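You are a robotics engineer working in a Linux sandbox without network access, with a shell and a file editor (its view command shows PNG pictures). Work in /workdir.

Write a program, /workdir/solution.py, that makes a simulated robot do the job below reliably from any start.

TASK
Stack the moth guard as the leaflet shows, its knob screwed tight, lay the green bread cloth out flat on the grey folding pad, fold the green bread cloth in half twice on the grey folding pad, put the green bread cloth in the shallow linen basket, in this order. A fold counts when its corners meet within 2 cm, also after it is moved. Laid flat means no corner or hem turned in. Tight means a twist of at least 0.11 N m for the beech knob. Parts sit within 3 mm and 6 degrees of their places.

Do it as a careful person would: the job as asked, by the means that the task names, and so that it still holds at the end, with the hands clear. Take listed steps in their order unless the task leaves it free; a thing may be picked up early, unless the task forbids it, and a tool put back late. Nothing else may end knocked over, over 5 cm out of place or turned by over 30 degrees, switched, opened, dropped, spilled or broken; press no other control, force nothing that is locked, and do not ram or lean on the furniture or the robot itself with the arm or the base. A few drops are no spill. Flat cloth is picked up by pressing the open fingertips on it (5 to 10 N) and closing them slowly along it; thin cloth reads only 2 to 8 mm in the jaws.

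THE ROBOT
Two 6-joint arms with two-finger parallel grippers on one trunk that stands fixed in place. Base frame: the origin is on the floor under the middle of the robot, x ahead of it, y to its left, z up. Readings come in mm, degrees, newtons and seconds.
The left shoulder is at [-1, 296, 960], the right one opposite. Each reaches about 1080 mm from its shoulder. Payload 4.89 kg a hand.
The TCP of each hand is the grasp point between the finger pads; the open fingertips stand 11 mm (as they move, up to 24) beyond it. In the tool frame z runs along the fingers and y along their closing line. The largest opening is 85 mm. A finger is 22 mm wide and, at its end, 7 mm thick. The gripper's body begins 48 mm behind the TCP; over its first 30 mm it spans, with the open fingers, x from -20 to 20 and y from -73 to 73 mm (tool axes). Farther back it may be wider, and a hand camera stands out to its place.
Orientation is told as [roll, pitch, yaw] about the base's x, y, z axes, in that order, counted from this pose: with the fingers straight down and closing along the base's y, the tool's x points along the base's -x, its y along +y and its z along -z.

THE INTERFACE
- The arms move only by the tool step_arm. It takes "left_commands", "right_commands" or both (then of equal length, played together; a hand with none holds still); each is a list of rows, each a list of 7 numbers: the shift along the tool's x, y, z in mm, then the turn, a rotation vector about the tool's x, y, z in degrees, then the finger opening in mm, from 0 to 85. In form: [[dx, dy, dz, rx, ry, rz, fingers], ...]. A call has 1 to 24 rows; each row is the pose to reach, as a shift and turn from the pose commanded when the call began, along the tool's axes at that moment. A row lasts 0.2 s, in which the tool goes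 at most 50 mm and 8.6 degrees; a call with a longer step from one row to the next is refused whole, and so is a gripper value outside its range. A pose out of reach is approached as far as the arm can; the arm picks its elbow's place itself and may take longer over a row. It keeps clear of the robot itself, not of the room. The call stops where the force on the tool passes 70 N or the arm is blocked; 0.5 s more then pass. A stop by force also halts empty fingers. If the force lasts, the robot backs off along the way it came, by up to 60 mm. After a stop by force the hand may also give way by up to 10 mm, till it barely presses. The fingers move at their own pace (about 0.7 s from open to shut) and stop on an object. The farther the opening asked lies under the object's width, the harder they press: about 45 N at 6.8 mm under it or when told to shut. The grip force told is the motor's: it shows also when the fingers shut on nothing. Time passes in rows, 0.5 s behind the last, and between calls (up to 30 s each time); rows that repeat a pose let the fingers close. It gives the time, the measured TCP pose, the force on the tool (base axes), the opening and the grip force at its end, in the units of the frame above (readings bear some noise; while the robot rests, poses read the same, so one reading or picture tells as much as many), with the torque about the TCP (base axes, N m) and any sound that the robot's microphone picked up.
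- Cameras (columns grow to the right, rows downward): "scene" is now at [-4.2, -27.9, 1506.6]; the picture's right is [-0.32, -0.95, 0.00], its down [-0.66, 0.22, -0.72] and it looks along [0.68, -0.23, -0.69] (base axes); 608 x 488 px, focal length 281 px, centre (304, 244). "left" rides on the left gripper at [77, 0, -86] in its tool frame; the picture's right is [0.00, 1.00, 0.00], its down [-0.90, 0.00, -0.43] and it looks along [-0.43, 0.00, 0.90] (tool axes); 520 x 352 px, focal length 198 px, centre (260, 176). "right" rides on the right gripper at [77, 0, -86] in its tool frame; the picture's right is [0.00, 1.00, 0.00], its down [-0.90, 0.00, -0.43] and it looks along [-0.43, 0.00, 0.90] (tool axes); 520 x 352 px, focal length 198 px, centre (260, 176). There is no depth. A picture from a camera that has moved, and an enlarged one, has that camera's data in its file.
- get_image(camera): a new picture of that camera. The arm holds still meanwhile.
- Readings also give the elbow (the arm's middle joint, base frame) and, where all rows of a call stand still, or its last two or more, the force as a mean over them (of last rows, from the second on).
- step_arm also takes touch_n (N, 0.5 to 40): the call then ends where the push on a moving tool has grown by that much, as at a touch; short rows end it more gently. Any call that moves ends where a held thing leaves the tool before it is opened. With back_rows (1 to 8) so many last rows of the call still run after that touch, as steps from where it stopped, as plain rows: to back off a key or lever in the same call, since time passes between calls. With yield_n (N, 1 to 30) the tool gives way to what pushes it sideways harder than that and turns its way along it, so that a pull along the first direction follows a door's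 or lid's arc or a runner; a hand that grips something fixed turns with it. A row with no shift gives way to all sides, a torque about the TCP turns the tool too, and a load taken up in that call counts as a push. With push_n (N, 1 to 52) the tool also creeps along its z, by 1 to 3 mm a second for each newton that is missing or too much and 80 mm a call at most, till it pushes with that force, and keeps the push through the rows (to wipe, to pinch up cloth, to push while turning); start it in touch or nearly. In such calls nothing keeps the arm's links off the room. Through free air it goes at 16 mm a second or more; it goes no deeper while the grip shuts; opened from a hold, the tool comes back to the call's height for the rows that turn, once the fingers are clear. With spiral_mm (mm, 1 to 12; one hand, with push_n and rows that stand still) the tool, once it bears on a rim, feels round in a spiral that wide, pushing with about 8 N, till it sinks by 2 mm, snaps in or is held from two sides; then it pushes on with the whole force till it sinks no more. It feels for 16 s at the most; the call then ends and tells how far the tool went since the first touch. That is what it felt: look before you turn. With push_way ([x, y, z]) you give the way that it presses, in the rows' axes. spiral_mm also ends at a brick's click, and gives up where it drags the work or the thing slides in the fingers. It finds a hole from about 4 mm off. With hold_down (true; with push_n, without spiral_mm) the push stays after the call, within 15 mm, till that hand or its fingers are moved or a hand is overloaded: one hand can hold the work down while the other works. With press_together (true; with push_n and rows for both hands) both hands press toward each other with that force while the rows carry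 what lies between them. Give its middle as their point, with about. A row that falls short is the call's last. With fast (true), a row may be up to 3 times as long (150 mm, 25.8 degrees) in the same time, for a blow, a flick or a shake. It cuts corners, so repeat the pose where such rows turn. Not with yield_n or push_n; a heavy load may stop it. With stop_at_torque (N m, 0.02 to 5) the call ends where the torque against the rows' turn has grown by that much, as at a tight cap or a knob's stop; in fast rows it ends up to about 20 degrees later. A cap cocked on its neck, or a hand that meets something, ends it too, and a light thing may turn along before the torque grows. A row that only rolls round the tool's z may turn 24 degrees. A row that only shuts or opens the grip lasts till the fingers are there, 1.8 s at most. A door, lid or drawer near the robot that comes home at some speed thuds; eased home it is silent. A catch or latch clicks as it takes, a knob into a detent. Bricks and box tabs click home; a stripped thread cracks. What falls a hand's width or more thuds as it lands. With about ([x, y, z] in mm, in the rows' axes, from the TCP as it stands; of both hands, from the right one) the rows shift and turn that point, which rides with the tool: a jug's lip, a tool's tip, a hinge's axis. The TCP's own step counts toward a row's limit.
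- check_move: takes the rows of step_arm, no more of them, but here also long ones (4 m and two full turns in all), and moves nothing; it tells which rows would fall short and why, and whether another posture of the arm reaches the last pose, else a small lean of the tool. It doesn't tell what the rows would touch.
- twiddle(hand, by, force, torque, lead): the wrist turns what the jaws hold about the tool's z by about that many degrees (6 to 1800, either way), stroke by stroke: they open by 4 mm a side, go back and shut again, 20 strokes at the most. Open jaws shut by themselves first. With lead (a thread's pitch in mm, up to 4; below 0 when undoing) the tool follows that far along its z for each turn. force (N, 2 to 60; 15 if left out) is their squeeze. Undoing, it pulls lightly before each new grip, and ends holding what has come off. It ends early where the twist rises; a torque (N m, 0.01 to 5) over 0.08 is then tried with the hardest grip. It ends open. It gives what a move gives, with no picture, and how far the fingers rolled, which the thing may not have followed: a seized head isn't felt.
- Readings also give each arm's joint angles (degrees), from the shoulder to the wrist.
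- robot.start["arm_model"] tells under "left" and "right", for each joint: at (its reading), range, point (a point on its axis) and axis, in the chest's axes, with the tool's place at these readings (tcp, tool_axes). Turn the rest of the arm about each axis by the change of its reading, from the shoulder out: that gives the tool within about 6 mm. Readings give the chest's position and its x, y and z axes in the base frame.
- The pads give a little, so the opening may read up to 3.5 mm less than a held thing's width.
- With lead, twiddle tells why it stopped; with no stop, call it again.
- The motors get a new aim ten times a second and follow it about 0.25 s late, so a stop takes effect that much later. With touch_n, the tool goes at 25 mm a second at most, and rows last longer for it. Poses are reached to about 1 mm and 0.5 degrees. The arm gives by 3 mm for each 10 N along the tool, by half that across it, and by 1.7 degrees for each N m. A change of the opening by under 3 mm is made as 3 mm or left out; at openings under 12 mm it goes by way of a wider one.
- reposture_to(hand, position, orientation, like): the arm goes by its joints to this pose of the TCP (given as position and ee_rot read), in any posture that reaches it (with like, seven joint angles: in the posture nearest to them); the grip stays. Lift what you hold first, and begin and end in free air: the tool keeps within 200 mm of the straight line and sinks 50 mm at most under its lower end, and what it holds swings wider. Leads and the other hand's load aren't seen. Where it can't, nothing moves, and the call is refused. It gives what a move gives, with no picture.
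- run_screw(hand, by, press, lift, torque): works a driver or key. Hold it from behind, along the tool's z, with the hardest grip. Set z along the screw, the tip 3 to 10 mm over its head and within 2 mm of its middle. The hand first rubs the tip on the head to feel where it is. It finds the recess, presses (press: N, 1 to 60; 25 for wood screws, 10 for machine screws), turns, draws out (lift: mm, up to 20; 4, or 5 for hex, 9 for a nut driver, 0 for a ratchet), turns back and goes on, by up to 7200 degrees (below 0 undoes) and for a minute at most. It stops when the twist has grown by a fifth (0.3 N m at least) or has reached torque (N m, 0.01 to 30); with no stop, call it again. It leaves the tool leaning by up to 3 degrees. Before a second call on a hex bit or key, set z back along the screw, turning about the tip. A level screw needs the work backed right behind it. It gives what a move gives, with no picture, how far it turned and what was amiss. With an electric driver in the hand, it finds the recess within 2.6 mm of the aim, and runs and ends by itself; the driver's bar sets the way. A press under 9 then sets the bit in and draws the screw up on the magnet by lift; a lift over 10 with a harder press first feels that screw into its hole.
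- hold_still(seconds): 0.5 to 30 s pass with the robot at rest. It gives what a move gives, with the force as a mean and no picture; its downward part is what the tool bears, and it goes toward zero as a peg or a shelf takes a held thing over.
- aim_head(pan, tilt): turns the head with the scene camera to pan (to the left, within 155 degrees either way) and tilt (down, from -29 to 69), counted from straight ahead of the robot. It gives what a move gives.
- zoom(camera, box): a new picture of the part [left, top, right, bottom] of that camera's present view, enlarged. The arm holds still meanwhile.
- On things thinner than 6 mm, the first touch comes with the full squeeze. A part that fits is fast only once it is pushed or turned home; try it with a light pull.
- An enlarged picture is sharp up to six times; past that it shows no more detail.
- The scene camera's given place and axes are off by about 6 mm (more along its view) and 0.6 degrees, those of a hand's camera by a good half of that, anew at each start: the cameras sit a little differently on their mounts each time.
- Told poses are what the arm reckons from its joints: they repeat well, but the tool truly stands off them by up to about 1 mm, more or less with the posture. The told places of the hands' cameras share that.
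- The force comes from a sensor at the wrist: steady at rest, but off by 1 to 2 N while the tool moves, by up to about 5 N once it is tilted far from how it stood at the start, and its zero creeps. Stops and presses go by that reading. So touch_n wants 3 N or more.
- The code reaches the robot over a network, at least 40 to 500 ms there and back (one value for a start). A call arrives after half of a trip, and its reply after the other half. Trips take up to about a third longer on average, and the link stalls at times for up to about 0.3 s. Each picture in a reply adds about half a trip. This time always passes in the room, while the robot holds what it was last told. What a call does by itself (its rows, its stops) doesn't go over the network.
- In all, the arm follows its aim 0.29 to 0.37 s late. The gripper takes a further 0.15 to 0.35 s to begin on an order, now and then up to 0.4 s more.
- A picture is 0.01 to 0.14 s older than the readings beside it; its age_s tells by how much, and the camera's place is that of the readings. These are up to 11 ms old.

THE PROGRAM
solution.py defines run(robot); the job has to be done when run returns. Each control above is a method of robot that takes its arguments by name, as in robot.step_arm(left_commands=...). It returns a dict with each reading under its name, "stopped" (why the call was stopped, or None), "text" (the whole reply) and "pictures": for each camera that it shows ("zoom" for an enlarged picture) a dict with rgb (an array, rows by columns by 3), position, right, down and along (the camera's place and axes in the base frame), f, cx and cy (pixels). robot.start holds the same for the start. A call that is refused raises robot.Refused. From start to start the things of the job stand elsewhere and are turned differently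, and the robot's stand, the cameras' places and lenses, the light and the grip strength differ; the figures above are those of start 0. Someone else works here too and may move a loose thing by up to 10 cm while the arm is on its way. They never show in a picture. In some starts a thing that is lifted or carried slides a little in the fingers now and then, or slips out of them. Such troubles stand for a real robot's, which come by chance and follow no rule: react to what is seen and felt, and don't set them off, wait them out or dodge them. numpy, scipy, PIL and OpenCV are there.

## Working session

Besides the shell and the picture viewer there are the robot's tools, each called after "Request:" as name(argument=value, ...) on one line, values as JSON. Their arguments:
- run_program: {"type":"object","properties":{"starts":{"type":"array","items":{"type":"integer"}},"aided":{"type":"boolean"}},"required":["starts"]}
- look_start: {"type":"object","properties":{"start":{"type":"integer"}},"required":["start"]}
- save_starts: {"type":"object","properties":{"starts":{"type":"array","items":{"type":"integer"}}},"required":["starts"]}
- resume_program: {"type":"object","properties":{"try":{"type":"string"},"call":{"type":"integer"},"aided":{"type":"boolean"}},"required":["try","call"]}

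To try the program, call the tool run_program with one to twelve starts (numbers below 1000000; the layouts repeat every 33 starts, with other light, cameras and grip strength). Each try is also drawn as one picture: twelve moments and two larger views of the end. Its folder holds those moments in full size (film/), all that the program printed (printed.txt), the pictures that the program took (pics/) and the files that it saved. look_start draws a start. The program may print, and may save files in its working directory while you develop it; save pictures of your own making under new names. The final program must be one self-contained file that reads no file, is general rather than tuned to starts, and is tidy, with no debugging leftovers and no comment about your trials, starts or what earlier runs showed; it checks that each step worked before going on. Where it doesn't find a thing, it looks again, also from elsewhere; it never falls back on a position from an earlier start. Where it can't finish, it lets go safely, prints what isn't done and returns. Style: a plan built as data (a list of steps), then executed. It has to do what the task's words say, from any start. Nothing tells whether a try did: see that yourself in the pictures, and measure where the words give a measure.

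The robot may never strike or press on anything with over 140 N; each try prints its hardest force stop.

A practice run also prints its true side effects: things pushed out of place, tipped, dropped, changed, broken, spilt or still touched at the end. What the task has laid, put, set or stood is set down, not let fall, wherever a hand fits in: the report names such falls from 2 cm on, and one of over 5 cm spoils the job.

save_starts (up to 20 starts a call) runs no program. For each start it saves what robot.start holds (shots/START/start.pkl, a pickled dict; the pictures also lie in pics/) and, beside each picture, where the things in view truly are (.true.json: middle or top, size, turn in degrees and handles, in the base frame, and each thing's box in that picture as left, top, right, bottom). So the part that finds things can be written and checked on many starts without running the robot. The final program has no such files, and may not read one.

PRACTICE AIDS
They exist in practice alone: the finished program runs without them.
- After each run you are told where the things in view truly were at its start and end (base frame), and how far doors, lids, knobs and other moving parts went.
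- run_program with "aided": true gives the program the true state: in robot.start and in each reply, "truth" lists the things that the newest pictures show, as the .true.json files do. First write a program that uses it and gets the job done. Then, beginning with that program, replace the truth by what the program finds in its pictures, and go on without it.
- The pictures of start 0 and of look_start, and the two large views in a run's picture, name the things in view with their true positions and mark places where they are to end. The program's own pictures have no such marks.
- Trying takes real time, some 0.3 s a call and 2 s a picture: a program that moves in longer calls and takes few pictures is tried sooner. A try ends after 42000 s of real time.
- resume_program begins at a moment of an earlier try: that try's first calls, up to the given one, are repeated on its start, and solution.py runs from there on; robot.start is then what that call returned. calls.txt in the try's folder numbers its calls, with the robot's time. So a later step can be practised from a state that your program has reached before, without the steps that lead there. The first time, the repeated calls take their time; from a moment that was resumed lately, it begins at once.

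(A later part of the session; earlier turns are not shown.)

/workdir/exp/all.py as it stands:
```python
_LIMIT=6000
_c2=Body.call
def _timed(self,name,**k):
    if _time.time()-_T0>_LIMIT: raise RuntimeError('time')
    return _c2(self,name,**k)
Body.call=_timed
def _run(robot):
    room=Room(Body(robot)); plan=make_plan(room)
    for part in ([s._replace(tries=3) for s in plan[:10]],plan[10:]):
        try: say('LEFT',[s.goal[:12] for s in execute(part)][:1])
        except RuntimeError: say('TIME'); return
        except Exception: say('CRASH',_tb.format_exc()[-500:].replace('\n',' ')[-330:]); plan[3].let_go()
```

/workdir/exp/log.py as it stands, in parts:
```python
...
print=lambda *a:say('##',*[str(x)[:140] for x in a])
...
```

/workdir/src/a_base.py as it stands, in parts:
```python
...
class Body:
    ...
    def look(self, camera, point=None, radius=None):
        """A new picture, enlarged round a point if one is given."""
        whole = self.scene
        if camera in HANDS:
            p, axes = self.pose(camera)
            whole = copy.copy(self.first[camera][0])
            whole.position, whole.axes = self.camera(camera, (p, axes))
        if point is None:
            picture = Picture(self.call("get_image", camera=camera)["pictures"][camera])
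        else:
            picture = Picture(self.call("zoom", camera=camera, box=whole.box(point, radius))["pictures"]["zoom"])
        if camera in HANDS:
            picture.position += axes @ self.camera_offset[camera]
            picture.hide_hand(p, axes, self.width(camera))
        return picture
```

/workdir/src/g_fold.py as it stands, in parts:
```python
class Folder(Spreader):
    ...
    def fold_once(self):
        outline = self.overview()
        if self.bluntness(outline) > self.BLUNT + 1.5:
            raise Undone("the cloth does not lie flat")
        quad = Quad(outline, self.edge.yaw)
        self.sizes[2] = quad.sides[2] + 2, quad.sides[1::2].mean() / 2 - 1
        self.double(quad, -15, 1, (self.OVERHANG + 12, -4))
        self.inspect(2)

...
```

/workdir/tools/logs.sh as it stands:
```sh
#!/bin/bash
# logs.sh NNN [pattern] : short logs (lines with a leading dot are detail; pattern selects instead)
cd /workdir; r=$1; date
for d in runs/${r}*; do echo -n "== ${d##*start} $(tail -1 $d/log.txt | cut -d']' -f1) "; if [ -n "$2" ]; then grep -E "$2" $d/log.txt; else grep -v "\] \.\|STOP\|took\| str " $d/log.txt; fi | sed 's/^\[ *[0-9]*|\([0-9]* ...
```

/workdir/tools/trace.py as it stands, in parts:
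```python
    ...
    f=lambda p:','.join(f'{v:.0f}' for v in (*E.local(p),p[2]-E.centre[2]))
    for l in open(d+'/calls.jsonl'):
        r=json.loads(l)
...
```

Request:
run_program(starts=[671,664,673,660,691,685,690,665,672,684,662,677], aided=true)

```text
start 671: the program ran to its end; ended at 1129 s after 512 calls; force stops 0; side effects: none; picture: runs/040_start671/film.png
truly, at the start (base frame, mm): moth guard foot middle [804.0, -21.0, 827.0], turned -86.0 degrees; cedar ring middle [652.0, 157.0, 755.0], turned 162.0 degrees; lavender capsule middle [834.0, 128.0, 761.0], turned -86.0 degrees; cedar ring middle [648.0, 53.0, 756.0], turned 2.0 degrees; lavender capsule middle [760.0, 56.0, 761.0], turned 78.0 degrees; cedar ring middle [939.0, 48.0, 757.0], turned -117.0 degrees; lavender capsule middle [858.0, 66.0, 761.0], turned -34.0 degrees; cedar ring middle [666.0, -44.0, 757.0], turned -56.0 degrees; beech knob middle [968.0, -34.0, 756.0], turned -100.0 degrees; green bread cloth middle [820.0, -290.0, 761.0], its own corners [[949.0, -280.0, 743.0], [878.0, -359.0, 742.0], [701.0, -314.0, 742.0], [809.0, -113.0, 774.0]], 36% lying open; grey folding pad top [853.0, -299.0, 741.0], turned -87.0 degrees; basket top [782.0, -666.0, 746.0], turned -89.0 degrees; moth guard board middle [800.0, 45.0, 745.0], turned -86.0 degrees; shallow linen basket middle [782.0, -666.0, 764.0], turned -89.0 degrees
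truly, at the end (base frame, mm): moth guard foot middle [804.0, -22.0, 827.0], turned -86.0 degrees; cedar ring middle [804.0, -21.0, 811.0], turned 143.0 degrees; lavender capsule middle [804.0, -22.0, 830.0], turned -106.0 degrees; cedar ring middle [804.0, -23.0, 886.0], turned -43.0 degrees; lavender capsule middle [804.0, -21.0, 792.0], turned 33.0 degrees; cedar ring middle [804.0, -22.0, 774.0], turned -133.0 degrees; lavender capsule middle [804.0, -22.0, 867.0], turned -52.0 degrees; cedar ring middle [804.0, -22.0, 849.0], turned -25.0 degrees; beech knob middle [804.0, -22.0, 906.0], turned -58.0 degrees; green bread cloth middle [772.0, -668.0, 750.0], its own corners [[863.0, -584.0, 749.0], [857.0, -585.0, 751.0], [857.0, -578.0, 747.0], [861.0, -582.0, 748.0]], 27% lying open; grey folding pad top [853.0, -299.0, 741.0], turned -87.0 degrees; basket top [782.0, -666.0, 746.0], turned -89.0 degrees

start 664: the program ran to its end; ended at 1101 s after 479 calls; force stops 0; side effects: none; picture: runs/040_start664/film.png
truly, at the start (base frame, mm): moth guard foot middle [772.0, -105.0, 817.0], turned -92.0 degrees; cedar ring middle [672.0, 94.0, 744.0], turned -104.0 degrees; lavender capsule middle [875.0, -54.0, 752.0], turned -66.0 degrees; cedar ring middle [655.0, 0.0, 747.0], turned -96.0 degrees; lavender capsule middle [872.0, 41.0, 752.0], turned -92.0 degrees; cedar ring middle [740.0, 43.0, 747.0], turned -92.0 degrees; lavender capsule middle [752.0, -28.0, 752.0], turned 37.0 degrees; cedar ring middle [625.0, -135.0, 747.0], turned -109.0 degrees; beech knob middle [908.0, -115.0, 753.0], turned -15.0 degrees; green bread cloth middle [829.0, -358.0, 760.0], its own corners [[917.0, -319.0, 734.0], [850.0, -423.0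, 732.0], [738.0, -404.0, 732.0], [838.0, -268.0, 780.0]], 21% lying open; grey folding pad top [813.0, -378.0, 731.0], turned -89.0 degrees; basket top [766.0, -743.0, 737.0], turned -85.0 degrees; shallow linen basket middle [766.0, -743.0, 755.0], turned -85.0 degrees
truly, at the end (base frame, mm): moth guard foot middle [771.0, -106.0, 817.0], turned -92.0 degrees; cedar ring middle [771.0, -107.0, 876.0], turned -132.0 degrees; lavender capsule middle [771.0, -107.0, 857.0], turned -71.0 degrees; cedar ring middle [771.0, -107.0, 838.0], turned -81.0 degrees; lavender capsule middle [772.0, -107.0, 820.0], turned -112.0 degrees; cedar ring middle [771.0, -107.0, 764.0], turned -92.0 degrees; lavender capsule middle [771.0, -107.0, 783.0], turned 36.0 degrees; cedar ring middle [772.0, -107.0, 801.0], turned -90.0 degrees; beech knob middle [771.0, -106.0, 896.0], turned -144.0 degrees; green bread cloth middle [744.0, -744.0, 740.0], its own corners [[828.0, -655.0, 744.0], [828.0, -655.0, 747.0], [820.0, -648.0, 746.0], [822.0, -654.0, 741.0]], 27% lying open; grey folding pad top [813.0, -378.0, 731.0], turned -89.0 degrees; basket top [766.0, -743.0, 737.0], turned -85.0 degrees

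start 673: the program ran to its end; ended at 1980 s after 904 calls; force stops 0; side effects: lc cloth is still touched; picture: runs/040_start673/film.png
truly, at the start (base frame, mm): moth guard foot middle [784.0, -60.0, 827.0], turned -85.0 degrees; cedar ring middle [644.0, 95.0, 754.0], turned -72.0 degrees; lavender capsule middle [811.0, 87.0, 758.0], turned -139.0 degrees; cedar ring middle [624.0, 1.0, 752.0], turned -102.0 degrees; lavender capsule middle [907.0, 109.0, 758.0], turned 1.0 degrees; cedar ring middle [734.0, 90.0, 754.0], turned -85.0 degrees; lavender capsule middle [890.0, 25.0, 758.0], turned -85.0 degrees; cedar ring middle [701.0, -74.0, 754.0], turned -150.0 degrees; beech knob middle [892.0, -55.0, 760.0], turned -85.0 degrees; green bread cloth middle [874.0, -309.0, 762.0], its own corners [[961.0, -269.0, 741.0], [915.0, -359.0, 738.0], [772.0, -381.0, 738.0], [871.0, -215.0, 781.0]], 23% lying open; grey folding pad top [854.0, -330.0, 738.0], turned -85.0 degrees; basket top [812.0, -706.0, 743.0], turned -92.0 degrees; moth guard board middle [778.0, 10.0, 742.0], turned -85.0 degrees
truly, at the end (base frame, mm): moth guard foot middle [783.0, -59.0, 827.0], turned -85.0 degrees; cedar ring middle [784.0, -59.0, 849.0], turned -58.0 degrees; lavender capsule middle [784.0, -59.0, 791.0], turned -129.0 degrees; cedar ring middle [784.0, -59.0, 810.0], turned -120.0 degrees; lavender capsule middle [783.0, -60.0, 868.0], turned -16.0 degrees; cedar ring middle [783.0, -59.0, 887.0], turned -90.0 degrees; lavender capsule middle [784.0, -59.0, 829.0], turned -80.0 degrees; cedar ring middle [783.0, -59.0, 771.0], turned -135.0 degrees; beech knob middle [783.0, -59.0, 908.0], turned 62.0 degrees; green bread cloth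 middle [747.0, -251.0, 1189.0], its own corners [[741.0, -256.0, 1017.0], [741.0, -381.0, 1298.0], [686.0, -275.0, 1054.0], [710.0, -142.0, 1300.0]], 21% lying open; grey folding pad top [854.0, -330.0, 738.0], turned -85.0 degrees; basket top [812.0, -706.0, 743.0], turned -92.0 degrees

start 660: the program ran to its end; ended at 1884 s after 826 calls; force stops 0; side effects: lc cloth is still touched; picture: runs/040_start660/film.png
truly, at the start (base frame, mm): moth guard foot middle [761.0, -116.0, 822.0], turned -96.0 degrees; cedar ring middle [662.0, 85.0, 754.0], turned 116.0 degrees; lavender capsule middle [777.0, -36.0, 761.0], turned -61.0 degrees; cedar ring middle [609.0, -9.0, 754.0], turned -119.0 degrees; lavender capsule middle [892.0, 15.0, 761.0], turned -96.0 degrees; cedar ring middle [740.0, 32.0, 757.0], turned -96.0 degrees; lavender capsule middle [906.0, -79.0, 761.0], turned -84.0 degrees; cedar ring middle [674.0, -121.0, 757.0], turned 64.0 degrees; beech knob middle [835.0, -121.0, 763.0], turned -119.0 degrees; green bread cloth middle [778.0, -380.0, 767.0], its own corners [[874.0, -388.0, 757.0], [796.0, -458.0, 743.0], [716.0, -422.0, 754.0], [815.0, -299.0, 773.0]], 22% lying open; basket top [708.0, -753.0, 747.0], turned -87.0 degrees; shallow linen basket middle [708.0, -753.0, 764.0], turned -87.0 degrees
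truly, at the end (base frame, mm): moth guard foot middle [760.0, -115.0, 822.0], turned -96.0 degrees; cedar ring middle [761.0, -114.0, 841.0], turned 93.0 degrees; lavender capsule middle [761.0, -114.0, 790.0], turned -70.0 degrees; cedar ring middle [760.0, -115.0, 807.0], turned -110.0 degrees; lavender capsule middle [760.0, -114.0, 824.0], turned -116.0 degrees; cedar ring middle [760.0, -116.0, 773.0], turned -116.0 degrees; lavender capsule middle [760.0, -114.0, 858.0], turned -101.0 degrees; cedar ring middle [761.0, -115.0, 876.0], turned 75.0 degrees; beech knob middle [760.0, -115.0, 894.0], turned 36.0 degrees; green bread cloth middle [693.0, -415.0, 762.0], its own corners [[564.0, -218.0, 846.0], [526.0, -567.0, 852.0], [809.0, -614.0, 743.0], [852.0, -258.0, 745.0]], 87% lying open; grey folding pad top [775.0, -399.0, 742.0], turned -96.0 degrees; shallow linen basket middle [708.0, -753.0, 764.0], turned -87.0 degrees; moth guard board middle [768.0, -51.0, 746.0], turned -96.0 degrees

start 691: the program ran to its end; ended at 949 s after 453 calls; force stops 0; side effects: none; picture: runs/040_start691/film.png
truly, at the start (base frame, mm): moth guard foot middle [800.0, 54.0, 820.0], turned -82.0 degrees; cedar ring middle [613.0, 211.0, 746.0], turned 130.0 degrees; lavender capsule middle [816.0, 163.0, 753.0], turned -174.0 degrees; cedar ring middle [634.0, 108.0, 748.0], turned -69.0 degrees; lavender capsule middle [898.0, 216.0, 753.0], turned -82.0 degrees; cedar ring middle [742.0, 194.0, 748.0], turned -82.0 degrees; lavender capsule middle [905.0, 165.0, 753.0], turned -174.0 degrees; cedar ring middle [948.0, 65.0, 748.0], turned 69.0 degrees; beech knob middle [727.0, 138.0, 754.0], turned -113.0 degrees; green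 bread cloth middle [854.0, -199.0, 758.0], its own corners [[942.0, -162.0, 738.0], [878.0, -266.0, 733.0], [763.0, -244.0, 734.0], [871.0, -140.0, 781.0]], 20% lying open; basket top [953.0, -552.0, 737.0], turned -83.0 degrees; moth guard board middle [790.0, 120.0, 737.0], turned -82.0 degrees
truly, at the end (base frame, mm): moth guard foot middle [801.0, 56.0, 820.0], turned -81.0 degrees; cedar ring middle [801.0, 56.0, 804.0], turned 111.0 degrees; lavender capsule middle [801.0, 55.0, 785.0], turned -178.0 degrees; cedar ring middle [801.0, 56.0, 842.0], turned -57.0 degrees; lavender capsule middle [800.0, 56.0, 823.0], turned -112.0 degrees; cedar ring middle [801.0, 56.0, 765.0], turned -91.0 degrees; lavender capsule middle [800.0, 56.0, 862.0], turned -158.0 degrees; cedar ring middle [800.0, 57.0, 881.0], turned 62.0 degrees; beech knob middle [801.0, 56.0, 902.0], turned -119.0 degrees; green bread cloth middle [941.0, -554.0, 741.0], its own corners [[1012.0, -454.0, 738.0], [1019.0, -456.0, 743.0], [1021.0, -461.0, 743.0], [1014.0, -461.0, 745.0]], 27% lying open; grey folding pad top [873.0, -217.0, 733.0], turned -84.0 degrees; basket top [953.0, -552.0, 737.0], turned -83.0 degrees

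start 685: the program ran to its end; ended at 1914 s after 820 calls; force stops 0; side effects: lc cloth is still touched; picture: runs/040_start685/film.png
truly, at the start (base frame, mm): moth guard foot middle [793.0, 5.0, 820.0], turned -89.0 degrees; cedar ring middle [831.0, 196.0, 754.0], turned -41.0 degrees; lavender capsule middle [840.0, 95.0, 761.0], turned 40.0 degrees; cedar ring middle [649.0, 86.0, 757.0], turned 17.0 degrees; lavender capsule middle [911.0, 155.0, 761.0], turned -89.0 degrees; cedar ring middle [752.0, 152.0, 757.0], turned -89.0 degrees; lavender capsule middle [922.0, 66.0, 761.0], turned 47.0 degrees; cedar ring middle [647.0, -29.0, 757.0], turned 71.0 degrees; beech knob middle [857.0, -11.0, 762.0], turned 4.0 degrees; green bread cloth middle [769.0, -266.0, 762.0], its own corners [[884.0, -233.0, 742.0], [810.0, -339.0, 742.0], [665.0, -250.0, 742.0], [785.0, -112.0, 743.0]], 30% lying open; basket top [806.0, -679.0, 746.0], turned -92.0 degrees
truly, at the end (base frame, mm): moth guard foot middle [802.0, 6.0, 820.0], turned -91.0 degrees; cedar ring middle [802.0, 6.0, 873.0], turned -38.0 degrees; cedar ring middle [802.0, 6.0, 839.0], turned 15.0 degrees; cedar ring middle [801.0, 6.0, 772.0], turned -111.0 degrees; cedar ring middle [802.0, 6.0, 805.0], turned 95.0 degrees; beech knob middle [866.0, -12.0, 762.0], turned 2.0 degrees; green bread cloth middle [748.0, -291.0, 757.0], its own corners [[653.0, -481.0, 742.0], [632.0, -125.0, 742.0], [703.0, -106.0, 826.0], [724.0, -454.0, 812.0]], 54% lying open; grey folding pad top [844.0, -272.0, 741.0], turned -89.0 degrees; moth guard board middle [804.0, 73.0, 746.0], turned -91.0 degrees; shallow linen basket middle [806.0, -679.0, 764.0], turned -92.0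 degrees

start 690: the program ran to its end; ended at 1977 s after 871 calls; force stops 0; side effects: lc cloth is still touched; picture: runs/040_start690/film.png
truly, at the start (base frame, mm): moth guard foot middle [775.0, -22.0, 830.0], turned -86.0 degrees; cedar ring middle [609.0, 154.0, 757.0], turned 93.0 degrees; lavender capsule middle [803.0, 134.0, 763.0], turned -86.0 degrees; cedar ring middle [634.0, 30.0, 759.0], turned 72.0 degrees; lavender capsule middle [731.0, 102.0, 763.0], turned 112.0 degrees; cedar ring middle [809.0, 68.0, 759.0], turned -101.0 degrees; lavender capsule middle [917.0, 40.0, 763.0], turned -14.0 degrees; cedar ring middle [625.0, -73.0, 758.0], turned -65.0 degrees; beech knob middle [846.0, -29.0, 765.0], turned -122.0 degrees; green bread cloth middle [843.0, -274.0, 764.0], its own corners [[965.0, -253.0, 746.0], [904.0, -337.0, 744.0], [721.0, -299.0, 744.0], [861.0, -133.0, 744.0]], 32% lying open; grey folding pad top [853.0, -297.0, 743.0], turned -83.0 degrees; basket top [811.0, -690.0, 749.0], turned -83.0 degrees; moth guard board middle [770.0, 47.0, 748.0], turned -86.0 degrees; shallow linen basket middle [811.0, -690.0, 766.0], turned -83.0 degrees
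truly, at the end (base frame, mm): moth guard foot middle [775.0, -22.0, 830.0], turned -85.0 degrees; cedar ring middle [774.0, -23.0, 814.0], turned 93.0 degrees; lavender capsule middle [774.0, -22.0, 833.0], turned -96.0 degrees; cedar ring middle [775.0, -22.0, 890.0], turned 79.0 degrees; lavender capsule middle [775.0, -23.0, 795.0], turned 122.0 degrees; cedar ring middle [775.0, -22.0, 776.0], turned -106.0 degrees; lavender capsule middle [774.0, -23.0, 871.0], turned -12.0 degrees; cedar ring middle [774.0, -23.0, 852.0], turned -34.0 degrees; beech knob middle [846.0, -30.0, 765.0], turned -122.0 degrees; green bread cloth middle [689.0, -331.0, 733.0], its own corners [[514.0, -191.0, 767.0], [643.0, -430.0, 608.0], [837.0, -536.0, 744.0], [806.0, -182.0, 744.0]], 72% lying open; grey folding pad top [853.0, -297.0, 743.0], turned -83.0 degrees; basket top [811.0, -690.0, 749.0], turned -83.0 degrees; moth guard board middle [770.0, 47.0, 748.0], turned -86.0 degrees; moth guard leaflet middle [1089.0, -152.0, 876.0], turned -85.0 degrees

start 665: the program ran to its end; ended at 1687 s after 747 calls; force stops 0; side effects: none; picture: runs/040_start665/film.png
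truly, at the start (base frame, mm): moth guard foot middle [779.0, 155.0, 835.0], turned -84.0 degrees; cedar ring middle [608.0, 326.0, 761.0], turned -2.0 degrees; lavender capsule middle [777.0, 231.0, 768.0], turned 152.0 degrees; cedar ring middle [614.0, 226.0, 762.0], turned -75.0 degrees; lavender capsule middle [882.0, 310.0, 768.0], turned -84.0 degrees; cedar ring middle [727.0, 293.0, 764.0], turned -84.0 degrees; lavender capsule middle [871.0, 219.0, 768.0], turned -149.0 degrees; cedar ring middle [699.0, 92.0, 762.0], turned -172.0 degrees; beech knob middle [892.0, 162.0, 769.0], turned -84.0 degrees; green bread cloth middle [839.0, -112.0, 773.0], its own corners [[950.0, -65.0, 748.0], [889.0, -185.0, 748.0], [728.0, -164.0, 748.0], [847.0, -25.0, 792.0]], 23% lying open; basket top [850.0, -529.0, 752.0], turned -85.0 degrees; moth guard board middle [772.0, 219.0, 752.0], turned -84.0 degrees; shallow linen basket middle [850.0, -529.0, 769.0], turned -85.0 degrees
truly, at the end (base frame, mm): moth guard foot middle [780.0, 155.0, 835.0], turned -86.0 degrees; cedar ring middle [780.0, 155.0, 819.0], turned -10.0 degrees; lavender capsule middle [780.0, 155.0, 800.0], turned 154.0 degrees; cedar ring middle [779.0, 154.0, 896.0], turned -63.0 degrees; lavender capsule middle [779.0, 155.0, 876.0], turned -96.0 degrees; cedar ring middle [780.0, 154.0, 781.0], turned -52.0 degrees; lavender capsule middle [780.0, 155.0, 838.0], turned -156.0 degrees; cedar ring middle [779.0, 155.0, 857.0], turned 168.0 degrees; beech knob middle [780.0, 155.0, 916.0], turned -86.0 degrees; green bread cloth middle [832.0, -534.0, 757.0], its own corners [[918.0, -444.0, 760.0], [901.0, -441.0, 757.0], [920.0, -450.0, 753.0], [919.0, -448.0, 754.0]], 26% lying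 open; grey folding pad top [859.0, -120.0, 748.0], turned -84.0 degrees; basket top [850.0, -529.0, 752.0], turned -85.0 degrees

start 672: the program ran to its end; ended at 930 s after 429 calls; force stops 0; side effects: none; picture: runs/040_start672/film.png
truly, at the start (base frame, mm): moth guard foot middle [800.0, 90.0, 821.0], turned 15.0 degrees; cedar ring middle [627.0, 226.0, 758.0], turned -84.0 degrees; lavender capsule middle [785.0, 207.0, 762.0], turned -174.0 degrees; cedar ring middle [634.0, 146.0, 758.0], turned -84.0 degrees; lavender capsule middle [860.0, 249.0, 762.0], turned -84.0 degrees; cedar ring middle [706.0, 234.0, 758.0], turned -84.0 degrees; lavender capsule middle [897.0, 163.0, 762.0], turned -91.0 degrees; cedar ring middle [597.0, 65.0, 755.0], turned -109.0 degrees; beech knob middle [887.0, 78.0, 763.0], turned 101.0 degrees; green bread cloth middle [745.0, -183.0, 772.0], its own corners [[836.0, -133.0, 749.0], [761.0, -247.0, 744.0], [649.0, -241.0, 744.0], [786.0, -118.0, 767.0]], 20% lying open; grey folding pad top [826.0, -189.0, 743.0], turned -84.0 degrees; basket top [805.0, -564.0, 748.0], turned -88.0 degrees; moth guard board middle [751.0, 157.0, 747.0], turned -84.0 degrees; shallow linen basket middle [805.0, -564.0, 767.0], turned -88.0 degrees
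truly, at the end (base frame, mm): moth guard foot middle [800.0, 90.0, 821.0], turned 15.0 degrees; cedar ring middle [800.0, 90.0, 840.0], turned -97.0 degrees; lavender capsule middle [801.0, 90.0, 790.0], turned 175.0 degrees; cedar ring middle [800.0, 90.0, 873.0], turned -78.0 degrees; lavender capsule middle [800.0, 90.0, 823.0], turned -94.0 degrees; cedar ring middle [799.0, 90.0, 773.0], turned -95.0 degrees; lavender capsule middle [800.0, 90.0, 857.0], turned -84.0 degrees; cedar ring middle [801.0, 90.0, 806.0], turned -98.0 degrees; beech knob middle [627.0, 227.0, 763.0], turned 98.0 degrees; green bread cloth middle [787.0, -562.0, 752.0], its own corners [[876.0, -477.0, 754.0], [872.0, -476.0, 756.0], [868.0, -473.0, 749.0], [875.0, -474.0, 750.0]], 26% lying open; grey folding pad top [826.0, -189.0, 743.0], turned -84.0 degrees; basket top [805.0, -564.0, 748.0], turned -88.0 degrees

start 684: the program ran to its end; ended at 1818 s after 835 calls; force stops 0; side effects: none; picture: runs/040_start684/film.png
truly, at the start (base frame, mm): moth guard foot middle [768.0, 97.0, 828.0], turned 138.0 degrees; cedar ring middle [649.0, 255.0, 759.0], turned -11.0 degrees; lavender capsule middle [814.0, 250.0, 763.0], turned -84.0 degrees; cedar ring middle [670.0, 151.0, 759.0], turned -84.0 degrees; lavender capsule middle [878.0, 247.0, 763.0], turned 43.0 degrees; cedar ring middle [738.0, 187.0, 759.0], turned 73.0 degrees; lavender capsule middle [939.0, 147.0, 761.0], turned -46.0 degrees; cedar ring middle [663.0, 33.0, 759.0], turned -54.0 degrees; beech knob middle [872.0, 90.0, 764.0], turned -109.0 degrees; green bread cloth middle [831.0, -159.0, 770.0], its own corners [[913.0, -140.0, 757.0], [854.0, -225.0, 744.0], [730.0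, -217.0, 744.0], [853.0, -86.0, 781.0]], 19% lying open; basket top [874.0, -539.0, 748.0], turned -75.0 degrees
truly, at the end (base frame, mm): moth guard foot middle [769.0, 96.0, 828.0], turned 138.0 degrees; cedar ring middle [769.0, 96.0, 812.0], turned -7.0 degrees; lavender capsule middle [768.0, 96.0, 794.0], turned -109.0 degrees; cedar ring middle [768.0, 96.0, 885.0], turned -105.0 degrees; lavender capsule middle [769.0, 96.0, 830.0], turned 38.0 degrees; cedar ring middle [769.0, 96.0, 775.0], turned 83.0 degrees; lavender capsule middle [768.0, 96.0, 867.0], turned -59.0 degrees; cedar ring middle [768.0, 96.0, 849.0], turned -39.0 degrees; beech knob middle [769.0, 96.0, 905.0], turned 139.0 degrees; green bread cloth middle [860.0, -543.0, 752.0], its own corners [[916.0, -435.0, 752.0], [917.0, -442.0, 767.0], [928.0, -438.0, 753.0], [928.0, -441.0, 751.0]], 27% lying open; grey folding pad top [863.0, -177.0, 743.0], turned -84.0 degrees; basket top [870.0, -540.0, 748.0], turned -75.0 degrees

start 662: the program ran to its end; ended at 1045 s after 476 calls; force stops 0; side effects: none; picture: runs/040_start662/film.png
truly, at the start (base frame, mm): moth guard foot middle [757.0, -122.0, 828.0], turned -97.0 degrees; cedar ring middle [661.0, 95.0, 756.0], turned -42.0 degrees; lavender capsule middle [757.0, -31.0, 763.0], turned 110.0 degrees; cedar ring middle [687.0, -37.0, 759.0], turned 77.0 degrees; lavender capsule middle [888.0, 20.0, 763.0], turned -97.0 degrees; cedar ring middle [740.0, 38.0, 759.0], turned -97.0 degrees; lavender capsule middle [879.0, -60.0, 763.0], turned -97.0 degrees; cedar ring middle [640.0, -157.0, 759.0], turned 170.0 degrees; beech knob middle [865.0, -139.0, 765.0], turned -97.0 degrees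; green bread cloth middle [723.0, -377.0, 768.0], its own corners [[824.0, -370.0, 745.0], [741.0, -442.0, 744.0], [617.0, -385.0, 744.0], [751.0, -319.0, 774.0]], 22% lying open; grey folding pad top [770.0, -399.0, 743.0], turned -97.0 degrees; basket top [654.0, -794.0, 748.0], turned -97.0 degrees; moth guard board middle [766.0, -52.0, 748.0], turned -97.0 degrees; shallow linen basket middle [654.0, -794.0, 765.0], turned -97.0 degrees
truly, at the end (base frame, mm): moth guard foot middle [757.0, -121.0, 828.0], turned -97.0 degrees; cedar ring middle [757.0, -121.0, 849.0], turned -68.0 degrees; lavender capsule middle [757.0, -121.0, 794.0], turned 120.0 degrees; cedar ring middle [757.0, -121.0, 775.0], turned 52.0 degrees; lavender capsule middle [757.0, -121.0, 867.0], turned -102.0 degrees; cedar ring middle [757.0, -122.0, 885.0], turned -91.0 degrees; lavender capsule middle [757.0, -121.0, 830.0], turned -96.0 degrees; cedar ring middle [757.0, -121.0, 812.0], turned -168.0 degrees; beech knob middle [757.0, -121.0, 905.0], turned -73.0 degrees; green bread cloth middle [636.0, -790.0, 752.0], its own corners [[727.0, -709.0, 749.0], [733.0, -718.0, 750.0], [737.0, -717.0, 752.0], [732.0, -719.0, 754.0]], 27% lying open; grey folding pad top [770.0, -399.0, 743.0], turned -97.0 degrees; basket top [654.0, -794.0, 748.0], turned -97.0 degrees

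start 677: the program ran to its end; ended at 2014 s after 983 calls; force stops 0; side effects: none; picture: runs/040_start677/film.png
truly, at the start (base frame, mm): moth guard foot middle [770.0, -103.0, 823.0], turned -6.0 degrees; cedar ring middle [651.0, 76.0, 755.0], turned -152.0 degrees; lavender capsule middle [796.0, 20.0, 759.0], turned -6.0 degrees; cedar ring middle [611.0, -5.0, 755.0], turned -111.0 degrees; lavender capsule middle [899.0, 32.0, 759.0], turned -83.0 degrees; cedar ring middle [725.0, 43.0, 755.0], turned -94.0 degrees; lavender capsule middle [900.0, -50.0, 759.0], turned 134.0 degrees; cedar ring middle [623.0, -133.0, 755.0], turned -85.0 degrees; beech knob middle [863.0, -116.0, 760.0], turned -94.0 degrees; green bread cloth middle [792.0, -359.0, 767.0], its own corners [[892.0, -344.0, 743.0], [805.0, -443.0, 739.0], [688.0, -416.0, 739.0], [830.0, -233.0, 762.0]], 20% lying open; grey folding pad top [778.0, -386.0, 738.0], turned -94.0 degrees; basket top [696.0, -762.0, 744.0], turned -97.0 degrees
truly, at the end (base frame, mm): moth guard foot middle [770.0, -104.0, 823.0], turned -6.0 degrees; cedar ring middle [770.0, -104.0, 880.0], turned -175.0 degrees; lavender capsule middle [770.0, -104.0, 789.0], turned 8.0 degrees; cedar ring middle [770.0, -104.0, 807.0], turned -120.0 degrees; lavender capsule middle [770.0, -103.0, 825.0], turned -104.0 degrees; cedar ring middle [770.0, -103.0, 771.0], turned -103.0 degrees; lavender capsule middle [770.0, -103.0, 862.0], turned 137.0 degrees; cedar ring middle [770.0, -103.0, 844.0], turned -85.0 degrees; beech knob middle [863.0, -116.0, 760.0], turned -94.0 degrees; green bread cloth middle [681.0, -760.0, 748.0], its own corners [[774.0, -684.0, 757.0], [783.0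, -693.0, 750.0], [779.0, -687.0, 746.0], [777.0, -688.0, 745.0]], 27% lying open; grey folding pad top [778.0, -386.0, 738.0], turned -94.0 degrees; basket top [696.0, -762.0, 744.0], turned -97.0 degrees
```

```bash
cd /workdir
for s in 685 690 672 677; do echo -n "== $s "; grep -E "knobfit|shift knob|##.*knob|CRASH" runs/040_start$s/log.txt | sed 's/^\[ *[0-9]*|\([0-9]*\)|[0-9]*s\]/\1/; s/Could not [^:]*://; s/the //g; s/knobfit/k/' | cut -c1-50 | head -14| paste -sd'|'; done; W=50 tools/logs.sh 040 "##" | grep -v "^Mon\|^Tue" | sed 's/[0-9]* ## [^|]*knob[^|]*|//g; s/corners of cloth do not meet/MEET/g; s/cloth does not lie flat/NF/g; s/## //g'
```

```text
== 685 165 k 0.86 1.00|168 ##  a finger came down on something beside bee|174 k 0.85 1.00|177 ##  a finger came down on something beside bee|183 k 0.85 1.00|186 ##  a finger came down on something beside bee
== 690 183 k 0.49 0.31|185 k 0.82 1.00|188 ##  a finger came down on something beside bee|194 k 0.82 1.00|197 ##  a finger came down on something beside bee|203 k 0.83 1.00|206 ##  a finger came down on something beside bee
== 672 165 k 0.81 1.00|173 shift knob|175 k 0.77 1.00|187 ##  a hand did not reach its place.|198 k 0.89 1.00|211 ##  a hand did not reach its place.|222 k 0.88 1.00|235 ##  a hand did not reach its place.
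== 677 194 ##  a hand did not reach its place.|198 ##  a hand did not reach its place.|203 ##  a hand did not reach its place.
== 660 [6005|826|1883s 436 MEET.|446 NF.|480 cloth does not hang from hand.|538 lowest corner of cloth eludes jaws.|576 cloth does not hang from hand.|810 cloth does not come to lie flat.
== 662 [2901|476|1045s 273 a hand did not reach its place.
== 664 [3179|479|1101s 
== 665 [5998|747|1687s 128 rod is not where it was.|315 lowest corner of cloth eludes jaws.
== 671 [2566|512|1129s 58 cedar ring does not go onto rod.|271 a finger came down on something beside beec
== 672 [2247|429|930s 187 a hand did not reach its place.
== 673 [6007|904|1980s 372 a hand did not reach its place.|382 NF.|654 cloth does not come to lie flat.|832 a hand did not reach its place.|842 MEET.|847 NF.
== 677 [5433|983|2014s 194 a hand did not reach its place.|482 MEET.|487 NF.|704 MEET.|714 NF.|815 MEET.|820 NF.
== 684 [5643|835|1818s 276 lowest corner of cloth eludes jaws.|493 MEET.|511 NF.
== 685 [6007|820|1914s 141 cedar ring is not in jaws.|168 a finger came down on something beside beec|557 cloth does not come to lie flat.
== 690 [6003|871|1977s 188 a finger came down on something beside beec|568 stopped in row 7 (right hand): held thing l|834 cloth does not come to lie flat.
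== 691 [2973|453|950s 
```

```bash
cd /workdir && cat > tools/why.py <<'E'
import sys,json
# why.py run:n[-m]:hand
for a in sys.argv[1:]:
    r,w,hs=a.split(':'); lo,hi=int(w.split('-')[0]),int(w.split('-')[-1])
    for l in open('runs/'+r.replace('_','_start')+'/calls.jsonl'):
        c=json.loads(l)
        if lo<=c['n']<=hi and c['name'] not in('zoom','get_image'):
            I=lambda v:str([round(x) for x in v]).replace(' ','')
            print(r[4:],c['n'],*[f"{h[0]} {I(c[h+'_position'])} r{I(c[h+'_ee_rot'])} w{c[h+'_grip_width']:.0f} F{I(c[h+'_wrist_force'])}"+(f" j{I(c[h+'_joint angles'])}" if c['n']==hi else '') for h in('left','right') if h[0] in hs],*[f'{k}: {v}'[:170] for k,v in c.items() if 'reach' in k or 'itself' in k or 'short' in k],(c['stopped'] or '')[:50])
E
python3 tools/why.py 040_685:166-168:l 040_690:188:l 040_671:271:l 040_672:186-187:lr 040_677:193-194:l 040_662:272-273:lr 040_673:371-372:lr 040_673:832:l; grep -h "scan" runs/040_start{685,690}/log.txt | sed -n '10p;$p'
```

```text
685 166 l [866,-6,825] r[0,45,75] w42 F[1,2,0] 
685 167 l [867,-6,809] r[1,45,75] w42 F[2,1,-1] 
685 168 l [866,-6,787] r[0,45,75] w42 F[1,1,-1] j[8,73,0,34,100,45,81] stopped in row 2 (left hand): the force on the too
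690 188 l [847,-24,779] r[0,45,75] w46 F[-1,1,-1] j[10,71,0,41,106,45,83] stopped in row 5 (left hand): the force on the too
671 271 l [967,-34,783] r[0,-33,-3] w45 F[1,-1,0] j[22,81,0,23,135,101,16] stopped in row 3 (left hand): the force on the too
672 186 l [635,163,1043] r[0,0,51] w28 F[0,0,-1] r [439,-478,1073] r[0,0,0] w85 F[-1,0,0] 
672 187 l [636,162,1043] r[0,0,51] w28 F[0,0,-1] j[12,18,0,83,102,90,63] r [722,62,970] r[-1,-47,5] w85 F[-2,1,-2] j[33,39,0,86,168,111,20] right hand out of reach, approached as far as the arm can: row 16 (row 16: the arm would meet the other arm; short by 25.0 mm and 2.0 degrees) 
677 194 l [935,-139,997] r[-2,47,113] w85 F[-1,-2,2] j[18,79,0,3,117,57,142] left hand out of reach, approached as far as the arm can: row 8 (row 8: joint 3 at its end (1 is at the shoulder); short by 21.0 mm and 3.0 degrees) 
662 273 l [656,-331,1410] r[-20,-71,-31] w2 F[1,1,-1] j[41,50,0,16,138,80,3] r [507,-401,1017] r[0,-66,15] w70 F[4,2,2] j[-44,-9,0,159,200,39,-34] right hand out of reach, approached as far as the arm can: row 3 (row 3: the arm would meet the robot's body; short by 13.0 mm and 3.0 degrees) 
673 371 l [817,-177,963] r[32,0,-85] w2 F[2,-3,1] r [844,-520,959] r[-48,0,95] w2 F[0,0,1] 
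673 372 l [861,-173,935] r[32,0,-85] w2 F[2,-3,1] j[33,80,0,1,107,110,-56] r [895,-515,928] r[-48,0,95] w2 F[0,0,1] j[-21,42,0,89,176,70,-108] left hand out of reach, approached as far as the arm can: row 3 (row 3: joint 3 at its end (1 is at the shoulder); short by 8.0 mm and 0.0 degrees) 
673 832 l [858,-177,937] r[32,0,-85] w2 F[2,0,0] j[34,78,0,4,108,110,-55] left hand out of reach, approached as far as the arm can: row 3 (row 3: joint 3 at its end (1 is at the shoulder); short by 11.0 mm and 0.0 degrees) 
[ 568|171|340s] .scan [[0,0]] [802.7,6.5] k0.60 k0.47 k0.38 k0.37
[ 612|200|401s] .scan [[0,0]] [774.5,-23.2] k0.69 k0.66 k0.52 k0.51 k0.49 k0.39 k0.37
```

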